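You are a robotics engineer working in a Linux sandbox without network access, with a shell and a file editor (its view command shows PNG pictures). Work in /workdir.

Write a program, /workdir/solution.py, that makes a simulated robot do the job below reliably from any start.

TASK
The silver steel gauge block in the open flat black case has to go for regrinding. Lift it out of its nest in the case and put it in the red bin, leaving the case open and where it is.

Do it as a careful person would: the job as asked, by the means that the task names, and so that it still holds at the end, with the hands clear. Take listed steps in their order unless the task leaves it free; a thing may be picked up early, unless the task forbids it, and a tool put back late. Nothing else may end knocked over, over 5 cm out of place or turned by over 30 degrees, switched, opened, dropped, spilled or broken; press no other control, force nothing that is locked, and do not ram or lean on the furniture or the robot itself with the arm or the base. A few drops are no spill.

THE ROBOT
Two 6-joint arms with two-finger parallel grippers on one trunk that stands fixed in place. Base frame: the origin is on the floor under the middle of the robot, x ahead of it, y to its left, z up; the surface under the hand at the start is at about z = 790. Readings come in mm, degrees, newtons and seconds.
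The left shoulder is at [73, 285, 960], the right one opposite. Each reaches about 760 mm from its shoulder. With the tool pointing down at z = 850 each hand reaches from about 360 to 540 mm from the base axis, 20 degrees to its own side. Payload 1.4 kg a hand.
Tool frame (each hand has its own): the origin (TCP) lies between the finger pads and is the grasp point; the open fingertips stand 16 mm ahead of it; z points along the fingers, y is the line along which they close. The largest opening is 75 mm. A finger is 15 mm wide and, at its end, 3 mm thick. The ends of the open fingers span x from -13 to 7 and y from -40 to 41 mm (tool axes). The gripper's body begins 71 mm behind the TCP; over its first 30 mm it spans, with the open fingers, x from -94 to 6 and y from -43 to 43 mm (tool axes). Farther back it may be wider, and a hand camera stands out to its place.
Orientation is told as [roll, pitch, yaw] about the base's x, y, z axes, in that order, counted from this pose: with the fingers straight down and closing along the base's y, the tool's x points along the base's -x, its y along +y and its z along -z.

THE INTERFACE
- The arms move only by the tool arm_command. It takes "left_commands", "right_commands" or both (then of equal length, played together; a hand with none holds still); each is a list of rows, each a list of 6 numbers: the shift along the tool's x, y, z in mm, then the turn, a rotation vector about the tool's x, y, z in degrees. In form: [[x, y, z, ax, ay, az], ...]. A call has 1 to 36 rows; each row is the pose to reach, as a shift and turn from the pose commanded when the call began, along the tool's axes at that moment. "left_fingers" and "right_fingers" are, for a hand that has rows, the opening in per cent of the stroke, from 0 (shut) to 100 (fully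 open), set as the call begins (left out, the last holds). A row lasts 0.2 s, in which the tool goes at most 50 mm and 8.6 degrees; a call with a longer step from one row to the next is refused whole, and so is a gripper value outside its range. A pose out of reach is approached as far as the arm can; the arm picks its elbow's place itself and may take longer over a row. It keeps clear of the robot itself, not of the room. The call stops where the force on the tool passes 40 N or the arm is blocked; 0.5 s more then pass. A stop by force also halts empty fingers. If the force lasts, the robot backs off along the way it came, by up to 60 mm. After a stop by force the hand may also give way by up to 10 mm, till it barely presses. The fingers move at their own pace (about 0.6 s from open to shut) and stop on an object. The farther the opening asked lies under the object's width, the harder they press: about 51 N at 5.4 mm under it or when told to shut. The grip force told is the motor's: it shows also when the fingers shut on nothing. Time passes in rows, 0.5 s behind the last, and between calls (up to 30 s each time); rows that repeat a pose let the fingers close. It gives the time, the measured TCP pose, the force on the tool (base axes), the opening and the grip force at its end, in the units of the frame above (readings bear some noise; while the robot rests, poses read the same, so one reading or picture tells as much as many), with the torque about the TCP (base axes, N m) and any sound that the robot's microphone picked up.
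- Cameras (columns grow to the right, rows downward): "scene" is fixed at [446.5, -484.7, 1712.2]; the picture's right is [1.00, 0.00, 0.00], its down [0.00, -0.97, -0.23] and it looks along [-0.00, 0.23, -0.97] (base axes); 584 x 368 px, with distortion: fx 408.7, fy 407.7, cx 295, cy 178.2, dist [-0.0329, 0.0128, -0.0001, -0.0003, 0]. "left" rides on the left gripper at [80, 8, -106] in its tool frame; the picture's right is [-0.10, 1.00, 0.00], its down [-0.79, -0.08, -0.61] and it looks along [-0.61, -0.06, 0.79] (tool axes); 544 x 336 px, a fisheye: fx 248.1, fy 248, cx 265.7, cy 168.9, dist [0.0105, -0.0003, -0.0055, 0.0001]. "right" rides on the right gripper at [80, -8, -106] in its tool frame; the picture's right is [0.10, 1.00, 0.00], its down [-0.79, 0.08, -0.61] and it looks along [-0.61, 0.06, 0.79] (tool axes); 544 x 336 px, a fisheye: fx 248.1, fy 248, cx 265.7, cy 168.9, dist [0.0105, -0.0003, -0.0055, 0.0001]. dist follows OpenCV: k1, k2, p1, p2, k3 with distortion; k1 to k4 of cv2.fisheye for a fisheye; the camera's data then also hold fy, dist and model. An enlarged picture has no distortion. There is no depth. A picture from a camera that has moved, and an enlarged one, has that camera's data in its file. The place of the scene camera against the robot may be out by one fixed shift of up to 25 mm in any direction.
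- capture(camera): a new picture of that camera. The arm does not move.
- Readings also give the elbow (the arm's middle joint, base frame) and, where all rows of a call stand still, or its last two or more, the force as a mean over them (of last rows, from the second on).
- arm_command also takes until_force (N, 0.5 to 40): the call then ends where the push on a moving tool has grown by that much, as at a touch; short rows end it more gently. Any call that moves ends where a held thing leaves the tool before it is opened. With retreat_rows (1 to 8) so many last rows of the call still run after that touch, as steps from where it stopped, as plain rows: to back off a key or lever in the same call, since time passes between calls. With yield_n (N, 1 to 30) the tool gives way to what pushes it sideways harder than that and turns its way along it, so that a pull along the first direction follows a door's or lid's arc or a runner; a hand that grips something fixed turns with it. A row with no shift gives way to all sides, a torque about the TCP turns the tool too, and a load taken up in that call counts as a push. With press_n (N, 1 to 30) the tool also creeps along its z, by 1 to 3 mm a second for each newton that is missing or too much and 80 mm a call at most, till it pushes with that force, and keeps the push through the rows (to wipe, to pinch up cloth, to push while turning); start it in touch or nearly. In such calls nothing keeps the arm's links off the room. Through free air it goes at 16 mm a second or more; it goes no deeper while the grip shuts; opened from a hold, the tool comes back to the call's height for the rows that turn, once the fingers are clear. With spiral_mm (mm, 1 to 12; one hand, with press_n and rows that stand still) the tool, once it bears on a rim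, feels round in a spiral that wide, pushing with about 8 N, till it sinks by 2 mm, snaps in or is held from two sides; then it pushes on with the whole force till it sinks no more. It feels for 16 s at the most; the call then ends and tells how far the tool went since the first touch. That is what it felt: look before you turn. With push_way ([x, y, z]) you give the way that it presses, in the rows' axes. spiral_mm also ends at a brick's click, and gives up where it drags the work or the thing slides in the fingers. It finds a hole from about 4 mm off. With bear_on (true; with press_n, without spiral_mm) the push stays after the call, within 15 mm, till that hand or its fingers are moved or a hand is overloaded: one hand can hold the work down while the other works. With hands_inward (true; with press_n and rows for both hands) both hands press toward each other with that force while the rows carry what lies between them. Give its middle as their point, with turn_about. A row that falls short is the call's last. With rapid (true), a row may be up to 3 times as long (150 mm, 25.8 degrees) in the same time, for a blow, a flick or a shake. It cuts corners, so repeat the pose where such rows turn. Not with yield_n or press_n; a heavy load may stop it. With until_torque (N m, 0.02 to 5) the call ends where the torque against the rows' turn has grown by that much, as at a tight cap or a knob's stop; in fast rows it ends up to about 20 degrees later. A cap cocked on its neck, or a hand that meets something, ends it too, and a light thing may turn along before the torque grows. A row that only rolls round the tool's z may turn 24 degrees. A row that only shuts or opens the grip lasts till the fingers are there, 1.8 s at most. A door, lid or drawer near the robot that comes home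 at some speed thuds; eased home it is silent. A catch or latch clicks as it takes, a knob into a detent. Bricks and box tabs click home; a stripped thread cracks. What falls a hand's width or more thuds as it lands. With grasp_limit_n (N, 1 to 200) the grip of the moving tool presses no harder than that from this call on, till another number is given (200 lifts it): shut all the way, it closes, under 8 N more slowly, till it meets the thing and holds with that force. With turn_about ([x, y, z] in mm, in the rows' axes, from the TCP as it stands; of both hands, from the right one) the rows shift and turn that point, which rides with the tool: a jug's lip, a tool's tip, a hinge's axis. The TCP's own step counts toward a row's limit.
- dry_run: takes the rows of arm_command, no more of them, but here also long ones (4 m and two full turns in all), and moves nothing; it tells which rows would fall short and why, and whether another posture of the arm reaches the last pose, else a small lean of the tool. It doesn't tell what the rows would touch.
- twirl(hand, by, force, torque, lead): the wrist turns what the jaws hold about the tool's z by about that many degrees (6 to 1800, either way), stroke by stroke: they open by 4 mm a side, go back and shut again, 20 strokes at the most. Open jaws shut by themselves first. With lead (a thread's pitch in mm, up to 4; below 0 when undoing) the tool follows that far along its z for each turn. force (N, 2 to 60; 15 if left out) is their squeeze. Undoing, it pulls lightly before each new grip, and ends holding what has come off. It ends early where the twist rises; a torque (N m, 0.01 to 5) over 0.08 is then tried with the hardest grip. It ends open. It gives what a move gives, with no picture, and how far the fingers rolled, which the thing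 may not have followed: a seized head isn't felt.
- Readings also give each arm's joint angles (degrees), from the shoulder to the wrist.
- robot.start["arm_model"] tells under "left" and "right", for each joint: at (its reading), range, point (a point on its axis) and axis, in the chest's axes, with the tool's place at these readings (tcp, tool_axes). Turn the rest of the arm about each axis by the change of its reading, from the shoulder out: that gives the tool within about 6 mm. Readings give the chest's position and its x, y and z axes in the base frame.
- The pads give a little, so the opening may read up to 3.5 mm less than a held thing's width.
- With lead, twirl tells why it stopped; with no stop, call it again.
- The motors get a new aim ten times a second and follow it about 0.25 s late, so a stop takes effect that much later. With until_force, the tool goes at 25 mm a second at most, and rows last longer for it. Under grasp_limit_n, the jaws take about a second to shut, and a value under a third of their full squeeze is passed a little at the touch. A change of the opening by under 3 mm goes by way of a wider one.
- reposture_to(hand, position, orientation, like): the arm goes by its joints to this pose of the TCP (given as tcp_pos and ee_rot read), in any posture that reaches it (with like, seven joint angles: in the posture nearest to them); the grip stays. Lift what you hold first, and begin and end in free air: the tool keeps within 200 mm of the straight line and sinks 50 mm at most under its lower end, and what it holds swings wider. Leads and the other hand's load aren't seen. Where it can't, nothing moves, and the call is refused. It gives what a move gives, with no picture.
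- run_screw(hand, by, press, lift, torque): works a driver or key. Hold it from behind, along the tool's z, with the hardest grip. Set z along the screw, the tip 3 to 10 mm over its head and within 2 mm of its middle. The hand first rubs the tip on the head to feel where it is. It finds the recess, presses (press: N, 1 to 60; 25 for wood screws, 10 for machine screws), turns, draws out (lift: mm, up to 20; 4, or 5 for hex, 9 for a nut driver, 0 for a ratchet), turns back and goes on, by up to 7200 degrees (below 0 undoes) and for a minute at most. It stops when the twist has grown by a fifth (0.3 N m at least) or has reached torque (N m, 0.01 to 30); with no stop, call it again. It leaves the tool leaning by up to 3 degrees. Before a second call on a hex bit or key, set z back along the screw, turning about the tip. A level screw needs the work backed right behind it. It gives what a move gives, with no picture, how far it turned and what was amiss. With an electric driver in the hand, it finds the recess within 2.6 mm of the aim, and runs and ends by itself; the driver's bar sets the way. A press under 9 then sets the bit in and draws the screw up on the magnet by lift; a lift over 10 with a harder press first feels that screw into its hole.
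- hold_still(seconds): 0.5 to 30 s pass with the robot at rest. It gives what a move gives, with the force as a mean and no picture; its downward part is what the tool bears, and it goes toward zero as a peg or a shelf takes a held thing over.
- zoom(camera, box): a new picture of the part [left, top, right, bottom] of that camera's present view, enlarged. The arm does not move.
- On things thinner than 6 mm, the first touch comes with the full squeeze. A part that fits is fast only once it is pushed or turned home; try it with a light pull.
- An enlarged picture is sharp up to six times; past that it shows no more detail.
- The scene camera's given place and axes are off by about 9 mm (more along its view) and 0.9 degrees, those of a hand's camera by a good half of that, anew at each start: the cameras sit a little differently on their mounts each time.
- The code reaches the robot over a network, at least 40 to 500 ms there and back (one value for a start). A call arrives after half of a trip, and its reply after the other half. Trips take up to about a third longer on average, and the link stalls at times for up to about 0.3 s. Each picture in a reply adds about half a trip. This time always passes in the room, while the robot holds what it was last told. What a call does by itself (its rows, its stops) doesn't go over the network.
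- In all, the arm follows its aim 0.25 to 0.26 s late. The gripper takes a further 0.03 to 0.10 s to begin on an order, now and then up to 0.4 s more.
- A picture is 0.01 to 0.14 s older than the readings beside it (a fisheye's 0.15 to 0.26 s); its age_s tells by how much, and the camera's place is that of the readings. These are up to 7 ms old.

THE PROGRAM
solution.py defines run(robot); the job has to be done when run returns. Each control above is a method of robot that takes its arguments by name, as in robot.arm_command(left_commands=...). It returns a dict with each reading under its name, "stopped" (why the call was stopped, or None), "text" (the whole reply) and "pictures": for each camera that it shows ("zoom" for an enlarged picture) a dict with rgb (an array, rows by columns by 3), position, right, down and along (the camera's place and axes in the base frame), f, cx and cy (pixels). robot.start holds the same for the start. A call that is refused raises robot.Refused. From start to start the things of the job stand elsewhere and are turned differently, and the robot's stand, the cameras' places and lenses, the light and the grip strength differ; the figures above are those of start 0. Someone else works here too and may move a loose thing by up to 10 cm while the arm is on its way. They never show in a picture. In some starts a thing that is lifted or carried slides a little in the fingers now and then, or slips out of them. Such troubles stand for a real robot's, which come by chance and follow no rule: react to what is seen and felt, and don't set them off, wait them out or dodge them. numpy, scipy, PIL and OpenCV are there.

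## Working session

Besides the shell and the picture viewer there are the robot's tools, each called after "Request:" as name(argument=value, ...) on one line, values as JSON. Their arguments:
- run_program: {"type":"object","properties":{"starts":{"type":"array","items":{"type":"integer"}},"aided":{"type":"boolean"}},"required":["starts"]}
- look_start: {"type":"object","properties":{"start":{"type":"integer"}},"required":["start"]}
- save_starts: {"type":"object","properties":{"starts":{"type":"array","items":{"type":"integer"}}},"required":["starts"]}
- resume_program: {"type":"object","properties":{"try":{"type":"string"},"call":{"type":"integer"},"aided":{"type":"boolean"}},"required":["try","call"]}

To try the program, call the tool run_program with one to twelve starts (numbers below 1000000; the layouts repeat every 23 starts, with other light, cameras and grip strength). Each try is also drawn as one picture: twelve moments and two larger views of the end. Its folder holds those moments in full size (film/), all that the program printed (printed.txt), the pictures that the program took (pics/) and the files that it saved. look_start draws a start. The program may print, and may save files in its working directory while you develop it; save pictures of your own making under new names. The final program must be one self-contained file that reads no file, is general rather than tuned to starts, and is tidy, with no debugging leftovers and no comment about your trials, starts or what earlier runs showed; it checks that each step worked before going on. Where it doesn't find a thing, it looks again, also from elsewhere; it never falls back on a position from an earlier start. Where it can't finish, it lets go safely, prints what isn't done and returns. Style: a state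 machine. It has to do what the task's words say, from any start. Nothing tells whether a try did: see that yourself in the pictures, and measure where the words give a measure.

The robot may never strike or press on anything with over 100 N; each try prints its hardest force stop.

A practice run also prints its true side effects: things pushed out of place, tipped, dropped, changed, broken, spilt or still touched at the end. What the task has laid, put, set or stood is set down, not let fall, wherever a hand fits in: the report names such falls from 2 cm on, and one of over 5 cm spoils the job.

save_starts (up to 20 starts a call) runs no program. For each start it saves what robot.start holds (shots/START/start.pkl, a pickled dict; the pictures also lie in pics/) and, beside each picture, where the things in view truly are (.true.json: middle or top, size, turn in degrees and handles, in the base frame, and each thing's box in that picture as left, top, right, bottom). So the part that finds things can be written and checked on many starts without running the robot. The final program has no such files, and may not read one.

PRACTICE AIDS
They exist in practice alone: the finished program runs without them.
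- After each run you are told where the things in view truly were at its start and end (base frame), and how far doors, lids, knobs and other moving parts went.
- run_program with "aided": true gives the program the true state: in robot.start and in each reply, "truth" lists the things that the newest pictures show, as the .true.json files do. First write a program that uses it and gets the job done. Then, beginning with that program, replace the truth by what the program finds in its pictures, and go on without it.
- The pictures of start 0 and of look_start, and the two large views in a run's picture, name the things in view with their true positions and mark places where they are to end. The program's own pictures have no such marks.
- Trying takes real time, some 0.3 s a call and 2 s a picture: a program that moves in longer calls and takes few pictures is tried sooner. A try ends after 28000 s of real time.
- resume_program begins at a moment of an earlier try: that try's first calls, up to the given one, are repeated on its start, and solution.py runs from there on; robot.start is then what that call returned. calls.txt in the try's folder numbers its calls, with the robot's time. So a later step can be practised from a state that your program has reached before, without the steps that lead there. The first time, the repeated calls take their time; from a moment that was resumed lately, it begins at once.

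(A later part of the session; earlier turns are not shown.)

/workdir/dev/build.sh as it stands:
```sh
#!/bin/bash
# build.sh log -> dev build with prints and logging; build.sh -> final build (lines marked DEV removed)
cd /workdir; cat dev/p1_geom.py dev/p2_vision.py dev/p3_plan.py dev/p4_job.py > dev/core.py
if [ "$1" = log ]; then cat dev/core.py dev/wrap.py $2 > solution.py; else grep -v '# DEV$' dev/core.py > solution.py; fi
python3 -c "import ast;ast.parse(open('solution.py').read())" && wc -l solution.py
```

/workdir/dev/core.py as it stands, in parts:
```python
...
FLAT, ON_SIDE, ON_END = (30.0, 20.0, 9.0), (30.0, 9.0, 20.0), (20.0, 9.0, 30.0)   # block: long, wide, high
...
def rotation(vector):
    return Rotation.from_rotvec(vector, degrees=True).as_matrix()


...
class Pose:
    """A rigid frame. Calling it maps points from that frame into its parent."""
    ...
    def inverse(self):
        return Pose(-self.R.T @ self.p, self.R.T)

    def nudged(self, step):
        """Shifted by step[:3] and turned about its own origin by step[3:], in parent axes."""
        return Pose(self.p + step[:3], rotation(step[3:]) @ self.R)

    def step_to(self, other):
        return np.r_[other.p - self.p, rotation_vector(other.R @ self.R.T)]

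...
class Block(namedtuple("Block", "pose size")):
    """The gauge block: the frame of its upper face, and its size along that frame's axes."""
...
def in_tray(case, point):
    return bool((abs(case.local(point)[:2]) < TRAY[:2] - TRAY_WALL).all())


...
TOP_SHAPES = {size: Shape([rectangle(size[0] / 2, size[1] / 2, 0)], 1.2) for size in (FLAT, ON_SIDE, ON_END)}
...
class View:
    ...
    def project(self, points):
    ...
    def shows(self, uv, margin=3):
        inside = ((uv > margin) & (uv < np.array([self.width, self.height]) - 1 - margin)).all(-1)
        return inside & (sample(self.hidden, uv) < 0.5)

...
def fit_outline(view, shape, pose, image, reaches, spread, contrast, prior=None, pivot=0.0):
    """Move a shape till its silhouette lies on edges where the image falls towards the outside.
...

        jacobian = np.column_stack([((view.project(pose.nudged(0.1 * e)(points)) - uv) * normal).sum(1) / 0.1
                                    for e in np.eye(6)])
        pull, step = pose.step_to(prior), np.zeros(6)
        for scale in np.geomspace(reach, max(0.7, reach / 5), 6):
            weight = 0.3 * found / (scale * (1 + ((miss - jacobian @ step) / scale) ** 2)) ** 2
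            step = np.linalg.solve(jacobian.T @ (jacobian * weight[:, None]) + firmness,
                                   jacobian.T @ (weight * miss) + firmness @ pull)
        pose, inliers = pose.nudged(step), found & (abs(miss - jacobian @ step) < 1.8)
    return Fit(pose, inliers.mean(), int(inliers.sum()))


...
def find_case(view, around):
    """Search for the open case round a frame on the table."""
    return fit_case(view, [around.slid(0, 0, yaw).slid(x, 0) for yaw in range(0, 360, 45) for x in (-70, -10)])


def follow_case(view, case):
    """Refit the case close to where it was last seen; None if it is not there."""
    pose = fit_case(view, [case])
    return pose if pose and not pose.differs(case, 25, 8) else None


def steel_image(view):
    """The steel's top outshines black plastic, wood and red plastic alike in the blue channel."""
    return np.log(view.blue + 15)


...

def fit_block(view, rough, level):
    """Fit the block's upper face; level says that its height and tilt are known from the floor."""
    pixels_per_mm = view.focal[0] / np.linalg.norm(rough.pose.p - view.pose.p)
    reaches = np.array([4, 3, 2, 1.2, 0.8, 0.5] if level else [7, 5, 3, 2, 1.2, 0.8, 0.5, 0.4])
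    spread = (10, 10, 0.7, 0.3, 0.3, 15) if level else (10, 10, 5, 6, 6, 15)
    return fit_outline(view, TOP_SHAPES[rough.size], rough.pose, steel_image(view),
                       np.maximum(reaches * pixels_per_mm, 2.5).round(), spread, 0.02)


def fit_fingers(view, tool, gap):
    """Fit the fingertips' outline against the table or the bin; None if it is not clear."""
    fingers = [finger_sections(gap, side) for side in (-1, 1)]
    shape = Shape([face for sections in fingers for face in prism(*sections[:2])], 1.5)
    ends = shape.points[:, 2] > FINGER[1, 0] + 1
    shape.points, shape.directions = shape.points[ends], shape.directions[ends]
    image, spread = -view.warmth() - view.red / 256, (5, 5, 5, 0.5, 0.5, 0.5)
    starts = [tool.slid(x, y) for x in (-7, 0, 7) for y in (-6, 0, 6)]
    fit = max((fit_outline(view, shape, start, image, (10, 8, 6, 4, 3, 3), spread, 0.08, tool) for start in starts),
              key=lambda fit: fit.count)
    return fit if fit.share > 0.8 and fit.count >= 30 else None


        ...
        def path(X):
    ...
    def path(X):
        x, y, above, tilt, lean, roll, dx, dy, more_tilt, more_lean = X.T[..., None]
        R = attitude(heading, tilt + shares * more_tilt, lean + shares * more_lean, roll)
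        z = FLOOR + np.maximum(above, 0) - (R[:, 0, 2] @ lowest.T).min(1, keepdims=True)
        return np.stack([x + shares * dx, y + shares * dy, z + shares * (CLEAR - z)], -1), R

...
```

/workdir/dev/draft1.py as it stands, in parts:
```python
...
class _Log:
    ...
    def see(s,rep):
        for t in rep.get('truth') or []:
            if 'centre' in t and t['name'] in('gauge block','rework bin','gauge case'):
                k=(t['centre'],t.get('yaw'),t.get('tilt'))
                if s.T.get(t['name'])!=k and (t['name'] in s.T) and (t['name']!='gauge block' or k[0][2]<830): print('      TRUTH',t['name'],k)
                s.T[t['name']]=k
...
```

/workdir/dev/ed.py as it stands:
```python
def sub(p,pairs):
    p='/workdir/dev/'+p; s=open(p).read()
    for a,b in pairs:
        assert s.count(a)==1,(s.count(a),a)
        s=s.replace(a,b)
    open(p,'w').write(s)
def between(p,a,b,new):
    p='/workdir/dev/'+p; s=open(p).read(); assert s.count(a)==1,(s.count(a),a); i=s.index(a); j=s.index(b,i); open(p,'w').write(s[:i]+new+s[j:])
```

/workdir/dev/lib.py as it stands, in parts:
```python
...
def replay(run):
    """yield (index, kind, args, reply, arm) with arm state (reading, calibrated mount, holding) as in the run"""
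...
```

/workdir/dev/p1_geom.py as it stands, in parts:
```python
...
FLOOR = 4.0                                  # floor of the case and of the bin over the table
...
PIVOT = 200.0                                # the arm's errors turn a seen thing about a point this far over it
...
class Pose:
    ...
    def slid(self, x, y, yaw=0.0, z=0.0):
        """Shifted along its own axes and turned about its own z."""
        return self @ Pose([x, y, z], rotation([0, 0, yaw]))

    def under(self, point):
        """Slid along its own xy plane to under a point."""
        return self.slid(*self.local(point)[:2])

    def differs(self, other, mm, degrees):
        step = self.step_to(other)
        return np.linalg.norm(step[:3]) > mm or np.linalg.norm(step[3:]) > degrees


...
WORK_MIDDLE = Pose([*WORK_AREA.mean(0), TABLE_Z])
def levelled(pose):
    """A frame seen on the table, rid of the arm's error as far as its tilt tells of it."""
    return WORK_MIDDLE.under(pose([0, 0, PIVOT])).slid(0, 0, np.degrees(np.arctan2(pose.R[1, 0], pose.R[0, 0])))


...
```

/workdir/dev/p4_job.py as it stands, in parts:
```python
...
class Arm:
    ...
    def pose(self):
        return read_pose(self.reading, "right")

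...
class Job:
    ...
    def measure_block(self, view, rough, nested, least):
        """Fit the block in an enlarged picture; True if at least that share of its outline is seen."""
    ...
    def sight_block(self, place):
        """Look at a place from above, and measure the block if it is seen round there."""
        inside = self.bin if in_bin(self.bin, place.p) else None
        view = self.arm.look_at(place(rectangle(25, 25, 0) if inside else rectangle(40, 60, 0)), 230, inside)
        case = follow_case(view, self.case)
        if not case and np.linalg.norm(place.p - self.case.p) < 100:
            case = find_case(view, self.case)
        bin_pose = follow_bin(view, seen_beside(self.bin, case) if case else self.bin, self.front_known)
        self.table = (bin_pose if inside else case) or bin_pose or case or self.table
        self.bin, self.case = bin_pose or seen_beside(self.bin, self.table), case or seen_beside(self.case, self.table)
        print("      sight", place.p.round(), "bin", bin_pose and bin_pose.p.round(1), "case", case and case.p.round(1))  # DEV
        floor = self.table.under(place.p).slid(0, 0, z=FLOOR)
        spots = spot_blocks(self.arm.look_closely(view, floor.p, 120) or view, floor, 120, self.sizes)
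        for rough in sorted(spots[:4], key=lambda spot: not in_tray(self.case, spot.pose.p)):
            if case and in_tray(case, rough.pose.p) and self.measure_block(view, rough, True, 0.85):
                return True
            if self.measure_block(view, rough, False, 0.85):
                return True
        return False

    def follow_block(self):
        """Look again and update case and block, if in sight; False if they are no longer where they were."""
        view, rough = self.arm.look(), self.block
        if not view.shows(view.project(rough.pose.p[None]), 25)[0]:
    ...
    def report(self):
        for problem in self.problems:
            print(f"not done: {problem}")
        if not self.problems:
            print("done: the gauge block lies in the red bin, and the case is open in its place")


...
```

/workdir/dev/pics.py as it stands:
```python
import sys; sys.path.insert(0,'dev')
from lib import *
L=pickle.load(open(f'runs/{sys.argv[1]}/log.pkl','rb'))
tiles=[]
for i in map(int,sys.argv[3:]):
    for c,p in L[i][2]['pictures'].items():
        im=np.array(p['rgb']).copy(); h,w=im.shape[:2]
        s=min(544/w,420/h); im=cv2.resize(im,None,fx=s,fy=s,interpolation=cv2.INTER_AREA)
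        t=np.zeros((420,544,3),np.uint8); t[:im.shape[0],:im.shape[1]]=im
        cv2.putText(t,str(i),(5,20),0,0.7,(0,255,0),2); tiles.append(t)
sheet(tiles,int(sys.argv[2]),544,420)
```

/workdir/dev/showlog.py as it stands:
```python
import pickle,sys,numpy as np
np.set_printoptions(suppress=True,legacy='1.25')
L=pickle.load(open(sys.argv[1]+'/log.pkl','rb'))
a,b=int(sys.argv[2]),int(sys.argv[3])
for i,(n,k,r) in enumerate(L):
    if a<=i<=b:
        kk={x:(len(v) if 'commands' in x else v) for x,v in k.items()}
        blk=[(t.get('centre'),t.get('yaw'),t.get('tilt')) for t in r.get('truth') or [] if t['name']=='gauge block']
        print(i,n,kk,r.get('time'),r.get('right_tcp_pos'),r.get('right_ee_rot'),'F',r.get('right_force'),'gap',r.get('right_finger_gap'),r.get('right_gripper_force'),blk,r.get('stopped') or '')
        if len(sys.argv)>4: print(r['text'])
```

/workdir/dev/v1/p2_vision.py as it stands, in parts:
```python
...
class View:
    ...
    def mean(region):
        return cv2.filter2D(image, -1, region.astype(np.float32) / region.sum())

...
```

View /tmp/a.png

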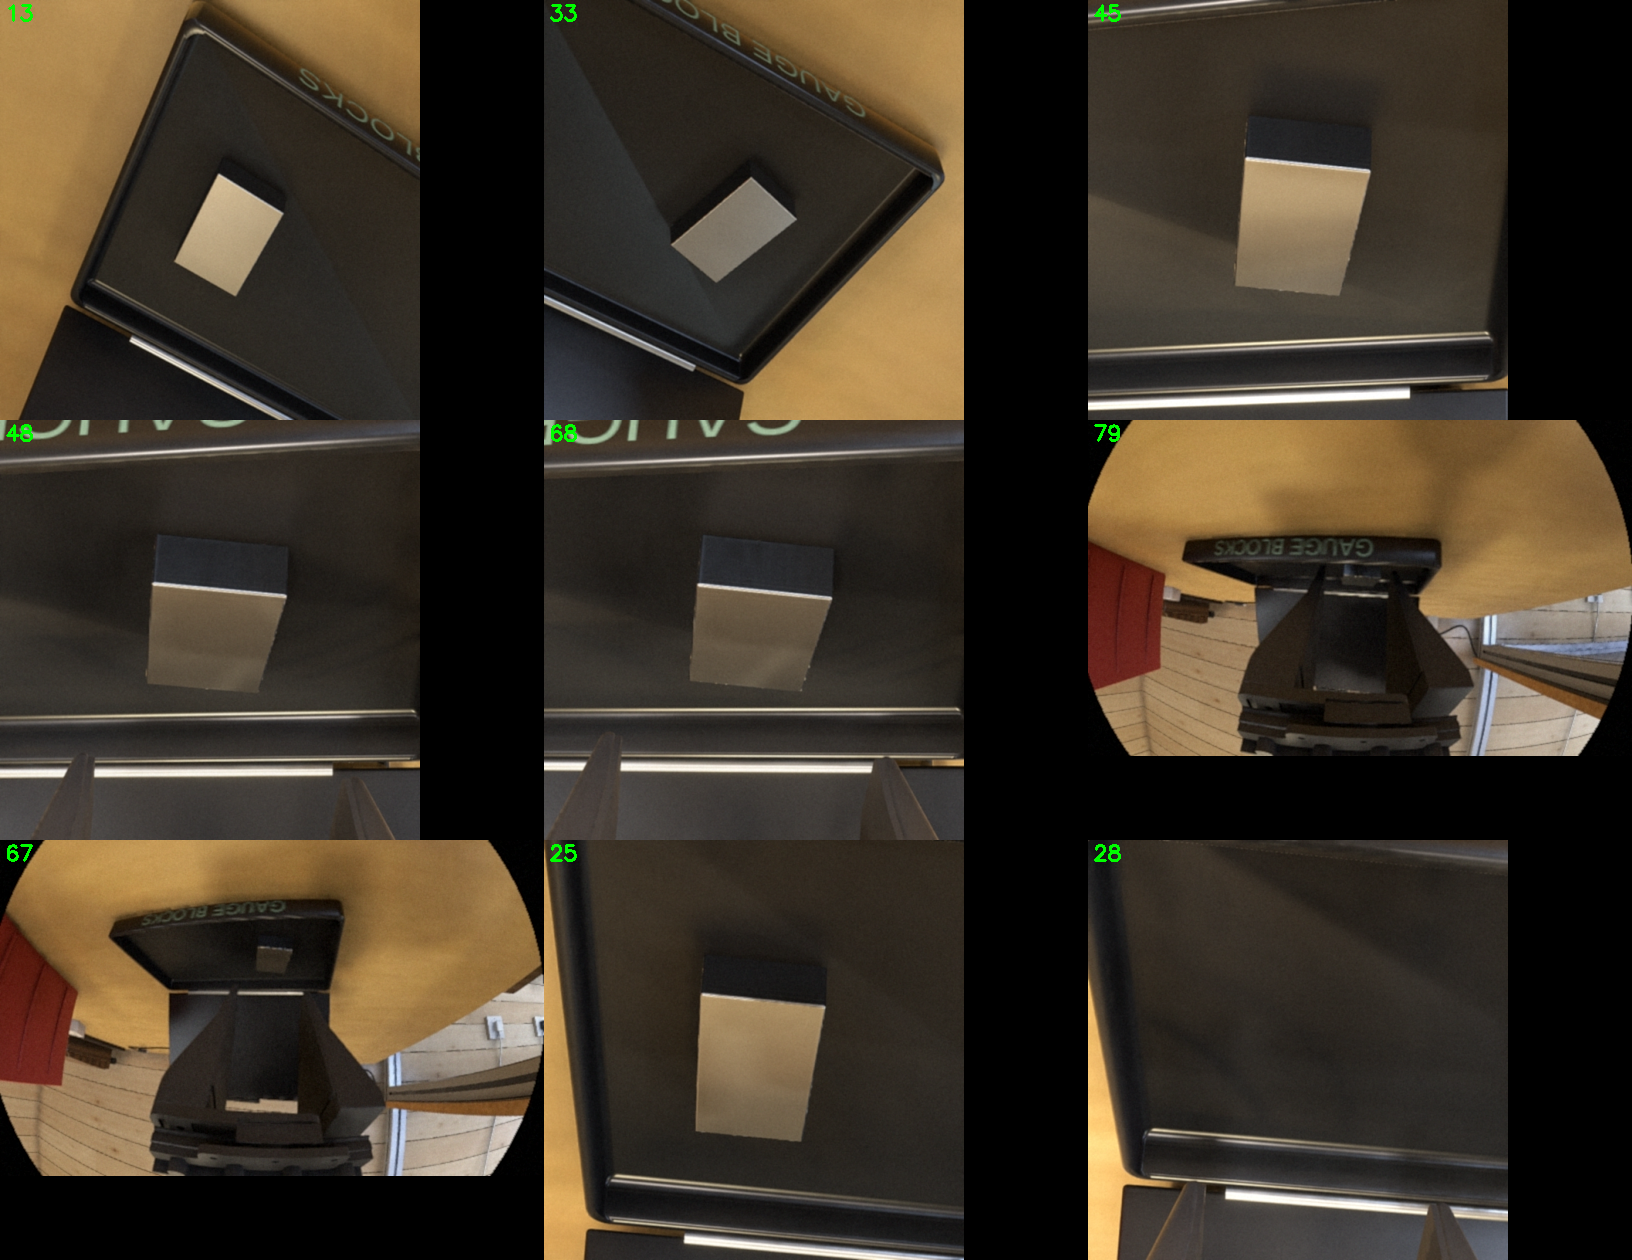

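```bash
cd /workdir && dev/build.sh log && cat > dev/t20.py <<'EOF'
# dataset of (zoom view, case fit, true block rel. to case) from aided logs
import sys; sys.path.insert(0,'dev')
from lib import *
import io,contextlib
D=[]
for run in sys.argv[1:]:
    T={}; case=None; view=None
    with contextlib.redirect_stdout(io.StringIO()):
      for i,n,k,rep,a in replay(run):
        for t in rep.get('truth') or []:
            if 'centre' in t: T[t['name']]=t
        if n=='capture' and k['camera']=='right':
            view=a.view(rep['pictures']['right']); fitted=False
        if n=='zoom' and k['box'][2]-k['box'][0]<130 and not a.holding:
            b,c=T['gauge block'],T['gauge case']
            Tc=Pose([*c['centre'][:2],790],rotation([0,0,c['yaw']+90])); Tb=Pose([*b['centre'][:2],803],rotation([0,0,b['yaw']+90]))
            if not in_tray(Tc,Tb.p) or fitted: continue
            fitted=True
            case=(case and follow_case(view,case)) or find_case(view,Tc)
            if not case: continue
            z=a.view(rep['pictures']['zoom'])
            rel=Tc.inverse()@Tb
            if z.shows(z.project((case@rel).p[None]),60)[0]: D.append((run,i,z,case,rel))
    print(run,len(D))
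pickle.dump(D,open('/tmp/D20.pkl','wb'))
EOF
python3 dev/t20.py 018_start11 018_start12 018_start23 019_start12 019_start13 019_start14 019_start15 019_start16 019_start17
cat > dev/t21.py <<'EOF'
import sys; sys.path.insert(0,'dev')
from lib import *
D=pickle.load(open('/tmp/D20.pkl','rb'))
imgs={'logblue':lambda v:np.log(v.blue+15),'logred':lambda v:np.log(v.red+15),'linred':lambda v:v.red/80,'linblue':lambda v:v.blue/60}
for name,f in imgs.items():
  rows=[]
  for run,i,z,case,rel in D:
    out=[]
    for level in (True,False):
        ppm=z.focal[0]/np.linalg.norm((case@rel).p-z.pose.p)
        reaches=np.array([4,3,2,1.2,.8,.5] if level else [7,5,3,2,1.2,.8,.5,.4]); spread=(10,10,.7,.3,.3,15) if level else (10,10,5,6,6,15)
        fit=fit_outline(z,TOP_SHAPES[FLAT],case@rel,f(z),np.maximum(reaches*ppm,2.5).round(),spread,0.02)
        out+= [fit.share,*rel.step_to(case.inverse()@fit.pose)]
    rows.append([np.linalg.norm((case@rel).p-z.pose.p)]+out)
    if name==sys.argv[1]: print(run,i,np.round(rows[-1],2))
  R=np.array(rows); np.set_printoptions(precision=2)
  print(name); 
  for lo,hi in ((0,160),(160,400)):
      r=R[(R[:,0]>lo)&(R[:,0]<hi)]; print('  ',len(r),'mean',r.mean(0)); print('      sd  ',r.std(0)); print('      min ',r.min(0)[[1,8]])
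EOF
python3 dev/t21.py linred
```

```text
1266 solution.py
018_start11 7
018_start12 12
018_start23 18
019_start12 26
019_start13 31
019_start14 37
019_start15 42
019_start16 46
019_start17 59
logblue
   13 mean [155.62   0.94  -1.92   0.34   1.06   0.01  -0.17   0.26   0.89  -1.58   0.2    1.61  -0.92  -3.17  -0.33]
      sd   [1.81 0.09 0.43 0.26 0.38 0.05 0.1  0.14 0.16 0.79 0.19 0.62 1.67 4.15 1.22]
      min  [0.77 0.61]
   46 mean [236.01   0.84  -1.23   0.75   0.75   0.02  -0.07   0.07   1.    -1.92   0.53   1.93   0.11  -0.69   0.05]
      sd   [61.06  0.09  0.45  0.39  0.31  0.05  0.09  0.3   0.01  0.44  0.35  0.9   0.41  0.61  0.33]
      min  [0.68 0.95]
logred
   13 mean [155.62   0.94  -1.85   0.32   1.01   0.01  -0.18   0.23   0.88  -1.54   0.18   1.59  -0.9   -3.21  -0.34]
      sd   [1.81 0.09 0.39 0.26 0.35 0.05 0.11 0.14 0.17 0.75 0.19 0.64 1.62 4.14 1.16]
      min  [0.77 0.57]
   46 mean [236.01   0.84  -1.23   0.73   0.75   0.02  -0.07   0.06   1.    -1.98   0.48   2.05   0.11  -0.68   0.05]
      sd   [61.06  0.1   0.44  0.39  0.31  0.05  0.09  0.31  0.01  0.47  0.38  1.02  0.43  0.62  0.33]
      min  [0.65 0.94]
018_start11 11 [318.35   1.    -0.1    0.97   0.2   -0.02  -0.16  -0.08   1.     0.01   1.     0.05  -0.07  -0.4   -0.13]
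018_start11 18 [218.47   0.8   -0.63   0.61   0.06  -0.05  -0.04  -0.36   1.    -0.46   0.61   0.09  -0.28  -1.05  -0.43]
018_start11 22 [188.88   0.8   -0.74   0.48   0.41  -0.01  -0.07  -0.12   1.    -0.63   0.48   0.47  -0.13  -0.86  -0.2 ]
018_start11 29 [355.78   1.    -0.51   2.18   0.45   0.13  -0.07  -0.1    1.    -0.63   2.06   0.65   0.51  -0.07  -0.1 ]
018_start11 36 [221.21   0.8   -0.85   1.5   -0.08   0.    -0.04  -0.03   0.99  -0.54   1.58  -0.15   0.28  -1.16  -0.14]
018_start11 40 [189.02   0.79  -0.88   1.44   0.21   0.02  -0.07  -0.03   0.99  -0.66   1.49   0.21   0.19  -0.94  -0.1 ]
018_start11 43 [161.82   1.    -1.84   1.08   0.87   0.08  -0.32  -0.06   0.95  -2.23   0.92   1.13   0.13  -0.36  -0.08]
018_start12 30 [322.27   1.    -0.58   1.07   0.39   0.02  -0.17  -0.07   1.    -0.94   0.98   0.93  -0.2   -0.26  -0.1 ]
018_start12 37 [217.67   0.8   -0.67   0.59   0.46   0.01  -0.04  -0.08   1.    -0.75   0.57   0.78   0.    -0.93  -0.16]
018_start12 41 [187.08   0.98  -1.03   0.56   0.84  -0.01  -0.2   -0.07   1.    -1.19   0.56   1.1   -0.12  -0.6   -0.11]
018_start12 44 [160.82   1.    -1.44   0.24   0.96  -0.01  -0.33   0.38   1.    -1.58   0.23   1.07   0.19  -0.46   0.4 ]
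018_start12 47 [160.74   1.    -1.56   0.33   0.97   0.02  -0.22   0.28   1.    -1.75   0.32   1.1    0.1   -0.25   0.27]
018_start23 13 [311.68   1.    -0.61   0.92   0.16   0.     0.01  -0.28   1.    -0.74   0.87   0.41   0.02   0.11  -0.26]
018_start23 20 [210.83   0.8   -1.28   0.62   0.55  -0.04  -0.04  -0.4    1.    -1.35   0.59   0.85  -0.33  -0.83  -0.52]
018_start23 24 [183.65   0.8   -1.21   0.49   0.54  -0.02  -0.03  -0.08   1.    -1.22   0.48   0.8   -0.17  -1.01  -0.18]
018_start23 31 [339.9    0.8   -0.23   2.     0.43   0.15  -0.07  -0.02   1.    -1.67   0.81   3.21   0.43  -2.27  -0.27]
018_start23 41 [175.14   0.78  -1.01   1.02  -0.05  -0.01  -0.03   0.24   0.98  -0.6    0.97  -0.14  -0.28  -1.16   0.12]
018_start23 44 [154.49   0.91  -1.9    0.95   0.64  -0.04  -0.19   0.06   0.68   0.15   0.66   2.02  -2.04 -10.77  -0.57]
019_start12 17 [315.81   0.84  -0.55   0.94   0.06   0.01  -0.04   0.14   1.    -0.32   0.93   0.09   0.17  -1.57  -0.05]
019_start12 24 [218.15   0.85  -0.8    0.58   0.37   0.02  -0.08  -0.23   1.    -0.83   0.57   0.61  -0.16  -0.87  -0.26]
019_start12 28 [187.13   0.8   -0.81   0.3    0.32   0.05  -0.04   0.06   1.    -0.63   0.29   0.41   0.31  -1.09   0.03]
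019_start12 36 [325.07   1.    -0.56   0.97   0.53   0.12  -0.1    0.53   1.    -1.68  -0.04   2.5    0.82   0.5    0.9 ]
019_start12 41 [300.71   1.    -0.29   0.89   0.35  -0.07  -0.11   0.48   1.    -0.43   0.88   0.76  -0.44  -1.     0.42]
019_start12 45 [250.52   0.99  -0.6    0.61   0.73  -0.08  -0.19   0.77   1.    -0.98   0.61   1.28   0.07  -0.71   0.7 ]
019_start12 49 [205.54   1.    -0.94   0.52   0.91  -0.1   -0.26   0.75   1.    -1.14   0.52   1.17   0.07  -0.6    0.72]
019_start12 52 [165.13   1.    -1.06   1.05   0.67  -0.11  -0.32   0.58   1.    -1.1    1.05   0.73  -0.21  -0.48   0.56]
019_start13 12 [303.93   1.    -0.64   1.14  -0.06  -0.08  -0.2   -0.07   1.    -0.01   1.36  -1.19  -0.13  -1.1   -0.25]
019_start13 19 [213.71   0.95  -0.68   0.68   0.35  -0.05  -0.2   -0.48   1.    -0.55   0.68   0.3   -0.61  -0.9   -0.52]
019_start13 23 [180.6    0.88  -0.57   0.6    0.43  -0.04  -0.11  -0.1    1.    -0.46   0.6    0.5   -0.22  -0.84  -0.12]
019_start13 26 [156.69   1.    -1.06   0.39   0.68   0.05  -0.25   0.35   1.    -1.01   0.39   0.66   0.24  -0.36   0.39]
019_start13 32 [155.36   1.    -0.81   0.18   0.27   0.08  -0.22   0.39   0.83   1.41   0.12   1.19  -0.6  -10.79  -0.78]
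019_start14 12 [306.77   1.    -0.68   0.8   -0.13  -0.01  -0.08   0.26   1.    -0.07   0.87  -0.96   0.65  -1.85   0.16]
019_start14 20 [208.99   0.88  -1.34   0.48   0.83  -0.03  -0.08  -0.33   1.    -1.56   0.49   1.33  -0.2   -0.74  -0.35]
019_start14 24 [182.76   0.98  -1.11   0.38   1.06  -0.02  -0.15  -0.08   1.    -1.2    0.39   1.28  -0.12  -0.62  -0.09]
019_start14 27 [155.99   0.98  -1.74   0.21   1.15  -0.01  -0.22  -0.05   1.    -1.86   0.22   1.32  -0.07  -0.52  -0.06]
019_start14 32 [155.12   1.    -1.86   0.11   1.15   0.01  -0.25   0.06   1.    -1.93   0.11   1.21   0.01  -0.37   0.08]
019_start14 36 [153.84   1.    -1.72  -0.06   0.97   0.07  -0.2    0.33   1.    -1.72  -0.07   0.98   0.32  -0.3    0.34]
019_start15 13 [308.26   1.    -0.03   1.08  -0.03   0.05   0.22  -0.29   1.    -0.84   0.83   1.19  -0.29   1.37  -0.09]
019_start15 20 [207.51   0.89  -1.15   0.62   0.66   0.    -0.09  -0.31   1.    -1.19   0.61   0.9   -0.14  -0.8   -0.34]
019_start15 24 [183.74   0.8   -0.87   0.49   0.57  -0.03  -0.06  -0.08   1.    -0.78   0.49   0.68  -0.08  -0.88  -0.13]
019_start15 27 [156.39   0.8   -1.37   0.39   0.98   0.    -0.07   0.19   1.    -1.38   0.39   1.18  -0.09  -0.81   0.09]
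019_start15 30 [154.27   1.    -1.02   0.1    0.37   0.07  -0.23   0.49   1.    -0.9    0.1    0.3    0.46  -0.42   0.53]
019_start16 13 [314.31   1.    -0.32   0.91   0.04   0.     0.02  -0.03   1.    -0.39   0.89   0.15  -0.03   0.07  -0.03]
019_start16 20 [213.62   0.8   -0.99   0.67   0.29   0.    -0.02  -0.35   1.    -0.94   0.66   0.47  -0.19  -0.99  -0.44]
019_start16 24 [179.94   0.83  -0.77   0.43   0.36  -0.03  -0.1   -0.12   1.    -0.7    0.43   0.48  -0.35  -0.86  -0.18]
019_start16 27 [151.59   1.    -0.88   0.31   1.21   0.02  -0.28   0.33   1.    -0.89   0.3    1.27   0.24  -0.56   0.31]
019_start17 13 [315.71   1.    -0.57   0.86   0.17  -0.03  -0.2    0.15   1.    -0.26   0.92  -0.27   0.05  -1.16  -0.01]
019_start17 21 [214.29   0.84  -0.69   0.53   0.19  -0.01  -0.09  -0.28   1.    -0.61   0.53   0.3   -0.5   -1.01  -0.32]
019_start17 25 [186.73   0.8   -0.5    0.38   0.09  -0.03  -0.04  -0.04   1.    -0.32   0.38   0.15  -0.09  -1.11  -0.13]
019_start17 33 [336.43   1.    -0.9    0.86   0.48   0.11  -0.13   0.48   1.    -1.15   0.58   1.09   1.07  -1.67   0.34]
019_start17 41 [211.71   0.8   -0.95   0.45   0.08  -0.01   0.01   0.45   1.    -0.87   0.41   0.33  -0.52  -1.28   0.3 ]
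019_start17 45 [184.18   0.8   -0.81   0.51   0.17  -0.01   0.02   0.41   1.    -0.68   0.46   0.36  -0.35  -1.23   0.33]
019_start17 48 [157.08   1.    -1.05   0.36   0.31  -0.12  -0.29   0.07   0.99  -0.91   0.33   0.26  -0.44  -0.48  -0.09]
019_start17 53 [315.7    1.    -0.9    1.19   0.79   0.13  -0.2    0.18   1.    -1.69   0.77   2.13   0.8   -0.19   0.45]
019_start17 61 [210.62   0.8   -1.1    0.41   0.05  -0.05   0.03   0.49   1.    -1.04   0.38   0.27  -0.46  -1.1    0.37]
019_start17 65 [185.43   0.79  -1.06   0.34   0.35  -0.04   0.01   0.33   1.    -1.47   0.35   0.94  -0.59  -0.6   -0.08]
019_start17 68 [158.98   0.79  -1.32   0.38   0.56   0.04  -0.01   0.3    0.65   0.12  -0.19   1.99  -3.56  -9.33  -1.73]
019_start17 71 [157.73   1.    -1.73   0.37   0.8   -0.08  -0.28   0.39   0.62   0.72  -0.22   1.41  -3.85  -8.86  -1.95]
019_start17 76 [155.6    0.78  -1.17   0.36   0.4    0.02  -0.     0.32   0.6    0.32  -0.04   1.74  -2.41  -9.13  -0.37]
linred
   13 mean [155.62   0.94  -1.36   0.31   0.73   0.01  -0.19   0.25   0.87  -0.61   0.16   1.19  -0.91  -4.05  -0.29]
      sd   [1.81 0.09 0.38 0.23 0.33 0.06 0.1  0.16 0.17 1.01 0.24 0.53 1.46 4.56 0.75]
      min  [0.78 0.6 ]
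   46 mean [236.01   0.9   -0.81   0.78   0.39  -0.    -0.1    0.05   1.    -0.89   0.7    0.66  -0.03  -0.78  -0.  ]
      sd   [61.06  0.09  0.36  0.41  0.31  0.06  0.1   0.31  0.01  0.5   0.37  0.75  0.37  0.59  0.33]
      min  [0.78 0.95]
linblue
   13 mean [155.62   0.94  -1.53   0.34   0.84   0.01  -0.18   0.26   0.88  -0.87   0.19   1.35  -0.84  -3.99  -0.16]
      sd   [1.81 0.09 0.39 0.24 0.34 0.06 0.09 0.15 0.15 0.99 0.23 0.54 1.31 4.54 0.73]
      min  [0.78 0.65]
   46 mean [236.01   0.9   -0.9    0.79   0.47   0.    -0.1    0.07   1.    -1.     0.73   0.77  -0.03  -0.77   0.01]
      sd   [61.06  0.09  0.4   0.4   0.33  0.06  0.1   0.31  0.01  0.48  0.37  0.7   0.34  0.58  0.32]
      min  [0.78 0.94]
```

```bash
cd /workdir/dev && python3 - <<'EOF'
from ed import *
sub('p2_vision.py',[("found & (abs(miss - jacobian @ step) < 1.8)","found & (abs(miss - jacobian @ step) < 0.6 * reach)")])
between('p2_vision.py','def fit_block(view','def fit_fingers(','''def fit_block(view, rough, nested):
    """Fit the block's upper face; nested says that its height and tilt are known from the case."""
    pixels_per_mm = view.focal[0] / np.linalg.norm(rough.pose.p - view.pose.p)
    spread = (10, 10, 0.7, 0.3, 0.3, 15) if nested else (10, 10, 5, 6, 6, 15)
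    fits = [fit_outline(view, TOP_SHAPES[rough.size], rough.pose, steel_image(view),
                        np.maximum(np.array(wide + (2, 1.2, 0.8, 0.8)) * pixels_per_mm, 3).round(), spread, 0.02)
            for wide in ((2,), (4, 3), (7, 5, 3))]
    return max(fits, key=lambda fit: fit.share)


''')
EOF
cd .. && cat dev/ed.py && dev/build.sh log && sed -n '/^def fit_block/,/^def fit_fingers/p' dev/core.py && cat > dev/t22.py <<'EOF'
import sys; sys.path.insert(0,'dev')
from lib import *
D=pickle.load(open('/tmp/D20.pkl','rb')); rng=np.random.default_rng(0); np.set_printoptions(precision=2)
for nested in (True,False):
  for s in (1,3):
    rows=[]
    for run,i,z,case,rel in D:
      for _ in range(2):
        start=(case@rel).nudged(rng.normal(size=6)*([s,s,0.7,0,0,3] if nested else [s,s,s,1.5,1.5,3]))
        fit=fit_block(z,Block(start,FLAT),nested)
        rows.append([np.linalg.norm((case@rel).p-z.pose.p),fit.share,*rel.step_to(case.inverse()@fit.pose)])
    R=np.array(rows); print(nested,s)
    for lo,hi in ((0,170),(170,400)):
      r=R[(R[:,0]>lo)&(R[:,0]<hi)]; print('  ',len(r),'mean',r.mean(0),'sd',r.std(0)[1:],'low',np.sort(r[:,1])[:6])
EOF
python3 dev/t22.py
```

```text
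def sub(p,pairs):
    p='/workdir/dev/'+p; s=open(p).read()
    for a,b in pairs:
        assert s.count(a)==1,(s.count(a),a)
        s=s.replace(a,b)
    open(p,'w').write(s)
def between(p,a,b,new):
    p='/workdir/dev/'+p; s=open(p).read(); assert s.count(a)==1,(s.count(a),a); i=s.index(a); j=s.index(b,i); open(p,'w').write(s[:i]+new+s[j:])
1267 solution.py
def fit_block(view, rough, nested):
    """Fit the block's upper face; nested says that its height and tilt are known from the case."""
    pixels_per_mm = view.focal[0] / np.linalg.norm(rough.pose.p - view.pose.p)
    spread = (10, 10, 0.7, 0.3, 0.3, 15) if nested else (10, 10, 5, 6, 6, 15)
    fits = [fit_outline(view, TOP_SHAPES[rough.size], rough.pose, steel_image(view),
                        np.maximum(np.array(wide + (2, 1.2, 0.8, 0.8)) * pixels_per_mm, 3).round(), spread, 0.02)
            for wide in ((2,), (4, 3), (7, 5, 3))]
    return max(fits, key=lambda fit: fit.share)


def fit_fingers(view, tool, gap):
True 1
   34 mean [157.15   0.98  -1.82   0.4    1.01   0.    -0.17   0.26] sd [0.05 0.56 0.3  0.44 0.04 0.07 0.19] low [0.8  0.8  0.88 0.95 0.95 0.95]
   84 mean [243.04   0.9   -0.96   0.77   0.46   0.02  -0.08   0.02] sd [0.11 0.63 0.37 0.71 0.05 0.09 0.28] low [0.51 0.6  0.62 0.65 0.7  0.77]
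True 3
   34 mean [157.15   0.98  -1.63   0.42   0.87   0.    -0.16   0.23] sd [0.05 0.53 0.34 0.48 0.04 0.07 0.21] low [0.8  0.8  0.85 0.94 0.94 0.99]
   84 mean [243.04   0.91  -1.36   0.89   0.64   0.02  -0.09   0.08] sd [0.13 1.46 0.95 0.76 0.07 0.08 0.53] low [0.21 0.48 0.7  0.7  0.73 0.74]
False 1
   34 mean [157.15   1.    -2.13   0.4    1.29   0.08  -0.48   0.28] sd [0.01 0.46 0.3  0.36 0.2  0.22 0.18] low [0.96 0.96 1.   1.   1.   1.  ]
   84 mean [243.04   1.    -1.86   0.53   1.96   0.11  -0.73   0.02] sd [0.   0.41 0.36 0.91 0.45 0.63 0.32] low [0.98 0.98 1.   1.   1.   1.  ]
False 3
   34 mean [157.15   0.95  -1.98   0.55   1.59  -0.34  -2.35   0.08] sd [0.11 1.46 0.92 1.16 1.13 3.77 0.64] low [0.45 0.78 0.79 0.8  0.84 0.87]
   84 mean [243.04   0.99  -1.88   0.53   1.96   0.1   -0.72   0.02] sd [0.05 1.03 0.38 0.92 0.46 0.66 0.32] low [0.54 0.84 0.98 0.98 1.   1.  ]
```

```bash
cd /workdir && cut -c1-200 runs/019_start12/printed.txt | tail -42; python3 dev/showlog.py runs/019_start12 56 90 | cut -c1-230 | grep arm_c
```

```text
      block (30.0, 20.0, 9.0) False (array([516.8, -58.3, 794.2]), 1.0, 82, array([-2. , -2.4,  4.8,  1.9,  0.7,  6.8]))
  48.0 s  plan
      grasp 6 9.0 38 [515. -58. 803.  13.  -9.  32.]
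      release 8 17.5 [ 593. -273.  800.   15.   20.  -38.]
  48.0 s  approach
      case [ 0.  -8.9 -4.1 -0.7  1.   0.9]
      block (30.0, 20.0, 9.0) False (array([517.2, -65.4, 788.4]), 1.0, 82, array([ 0.5,  1.9, -1.8, -1.6, -1.6, -0.3]))
      scene bin [-0.  -0.2  1.1  0.  -0.   0.1]
      case [ 5.8 -1.5  0.  -0.4 -0.3 -0.4]
      block (30.0, 20.0, 9.0) False (array([523. , -66.9, 787.7]), 1.0, 82, array([-0.1, -0.3, -0.4,  0.5,  0.2,  0.2]))
      scene bin [ 0.  -0.1  0.3 -0.   0.   0. ]
      case [ 5.7  1.9  2.7  0.2  0.  -0.1]
      block (30.0, 20.0, 9.0) False (array([528.8, -65.1, 790. ]), 1.0, 82, array([ 0.1, -0.1, -0.6, -0. ,  0.1,  0. ]))
      case [ 6.5  1.9  3.3  0.2 -0.2  0. ]
      block (30.0, 20.0, 9.0) False (array([535.2, -62.8, 792.7]), 1.0, 82, array([ 0. ,  0.5, -0.6, -0.1,  0.1, -0.1]))
  64.5 s  grip
      near [ 3.4 -0.2 -9. ]
      at [ 0.6 -0.6 -2.1 -0.2 -0.1 -0.2] [1.7, 1.5, 1.5]
      TRUTH gauge block ([533.0, -51.0, 798.0], -95.0, 0)
      TRUTH gauge case ([550.0, -79.0, 796.0], -90.0, 0)
      gap 18.9 20.0
  71.7 s  lift
      TRUTH gauge block ([537.0, -49.0, 822.0], -95.0, 1)
      risen [ 3.   2.2  1.3  0.3 -0.5  0.2]
  75.7 s  enter_bin
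      bin [ 6.2 -7.5  0.1 -0.4  0.3  0.9] off [ 2.8  2.2 15.8 -0.3 -0.9 -0.3]
      bin [ 5.3 -1.7  0.2 -0.1 -0.5 -0. ] off [-0.9  1.8  6.3 -0.3 -0.4 -0.1]
      bin [ 3.5 -2.7  1.8  0.2  0.2  0.2] off [-2.1  1.   4.  -0.3 -0.1 -0.2]
  85.2 s  set_down
      TRUTH gauge block ([609.0, -277.0, 800.0], -44.0, 6)
      TRUTH gauge block ([609.0, -276.0, 800.0], -44.0, 7)
      at [-14.8   0.6  -5.    0.2   3.2  -0. ] [4.1, 0.1, 2.5]
      TRUTH gauge block ([609.0, -276.0, 801.0], -44.0, 7)
      TRUTH gauge block ([610.0, -276.0, 798.0], -42.0, 0)
  93.9 s  verify
      sight [ 622. -281.  777.] bin [ 557.5 -325.6  782.1] case None
      block (30.0, 20.0, 9.0) False (array([ 599.8, -278.2,  792.3]), 1.0, 82, array([-1.2, -0.4,  1.7,  0.4, -0.1,  7.4]))
  99.4 s  check_case
      case [-20.4  -4.6 -15.1  -2.5   0.5   0.2]
 105.6 s  rest
 109.8 s  report
done: the gauge block lies in the red bin, and the case is open in its place
57 arm_command {'right_commands': 4, 'right_fingers': 0.0} 71.7 [533.1, -62.1, 803.6] [-2.1, -16.7, -4.2] F [2.4, 2.1, 1.2] gap 18.9 51.8 [([533.0, -51.0, 798.0], -95.0, 0)] 
58 arm_command {'right_commands': 5} 73.4 [539.2, -59.0, 826.5] [-1.8, -17.1, -4.3] F [13.7, 7.1, -0.2] gap 18.9 52.6 [([537.0, -49.0, 822.0], -95.0, 1)] 
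59 arm_command {'right_commands': 8} 75.7 [498.5, -59.6, 952.3] [-2.6, -19.1, -3.7] F [11.0, 6.4, 1.3] gap 18.9 51.8 [([492.0, -52.0, 943.0], -95.0, 2)] 
60 arm_command {'right_commands': 24} 81.2 [629.8, -274.0, 965.1] [-12.3, -36.1, 50.6] F [-4.4, 1.6, -1.1] gap 18.9 51.8 [([629.0, -267.0, 969.0], -49.0, 23)] 
62 arm_command {'right_commands': 5} 83.3 [622.8, -279.1, 912.4] [-6.6, -32.3, 48.9] F [4.2, -0.2, 1.8] gap 18.9 52.4 [([623.0, -272.0, 913.0], -46.0, 17)] 
64 arm_command {'right_commands': 4} 85.2 [616.2, -280.9, 868.0] [-1.8, -29.2, 46.6] F [-2.4, 0.5, 1.2] gap 18.9 52.0 [([615.0, -273.0, 866.0], -45.0, 11)] 
66 arm_command {'right_commands': 10} 88.3 [611.9, -284.5, 798.2] [5.1, -24.7, 44.2] F [10.0, -0.5, 2.8] gap 18.9 51.6 [([609.0, -277.0, 800.0], -44.0, 6)] 
67 arm_command {'right_commands': 3} 89.6 [622.4, -284.5, 806.7] [3.0, -26.5, 45.2] F [4.1, 0.1, 2.5] gap 18.9 52.2 [([609.0, -276.0, 800.0], -44.0, 7)] 
69 arm_command {'right_commands': 4, 'right_fingers': 41.333333333333336} 91.4 [621.9, -284.7, 806.4] [3.0, -26.5, 45.2] F [3.6, 0.4, -0.1] gap 30.7 0.0 [([610.0, -276.0, 798.0], -42.0, 0)] 
70 arm_command {'right_commands': 9} 93.9 [647.6, -285.7, 961.4] [-12.7, -36.5, 52.3] F [0.9, -0.5, -1.1] gap 30.7 0.1 [([610.0, -276.0, 798.0], -42.0, 0)] 
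71 arm_command {'right_commands': 4, 'right_fingers': 100.0} 95.8 [645.7, -285.8, 957.5] [-11.6, -35.8, 51.6] F [9.6, 0.1, 2.8] gap 75.0 0.1 [([610.0, -276.0, 798.0], -42.0, 0)] 
72 arm_command {'right_commands': 14} 99.4 [633.6, -357.2, 995.2] [-39.3, -29.8, 18.3] F [-1.3, -1.1, 0.5] gap 75.0 0.0 [([610.0, -276.0, 798.0], -42.0, 0)] 
76 arm_command {'right_commands': 18} 105.6 [491.7, -102.1, 995.4] [-0.2, -17.2, 24.8] F [4.6, 1.7, 2.8] gap 75.0 0.1 [([610.0, -276.0, 798.0], -42.0, 0)] 
78 arm_command {'right_commands': 14} 109.8 [293.8, -330.4, 1009.1] [-0.3, -5.5, -7.7] F [-1.1, 1.0, -3.4] gap 75.0 0.1 [([610.0, -276.0, 798.0], -42.0, 0)] 
```

```bash
cd /workdir/dev && python3 - <<'EOF'
from ed import *
sub('p1_geom.py',[('''    def differs(self, other, mm, degrees):''','''    def footprint(self, other):
        """Another frame, dropped level onto this one's xy plane."""
        seen = self.inverse() @ other
        return self.slid(*seen.p[:2], np.degrees(np.arctan2(seen.R[1, 0], seen.R[0, 0])))

    def differs(self, other, mm, degrees):'''),
('''    return WORK_MIDDLE.under(pose([0, 0, PIVOT])).slid(0, 0, np.degrees(np.arctan2(pose.R[1, 0], pose.R[0, 0])))''',
'''    return WORK_MIDDLE.footprint(pose.slid(0, 0, z=PIVOT))''')])
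sub('p4_job.py',[('''            if case and in_tray(case, rough.pose.p) and self.measure_block(view, rough, True, 0.85):
                return True
            if self.measure_block(view, rough, False, 0.85):
                return True
        return False
''','''            if self.measure_block(view, rough, False, 0.85):
                level = self.case.footprint(self.block.pose).slid(0, 0, z=FLOOR + rough.size[2])
                if case and in_tray(case, level.p) and not level.differs(self.block.pose, 8, 7):
                    self.block, self.nested = Block(level, rough.size), True
                return True
        return False
''')])
EOF
cd .. && dev/build.sh log
```

```text
1273 solution.py
```

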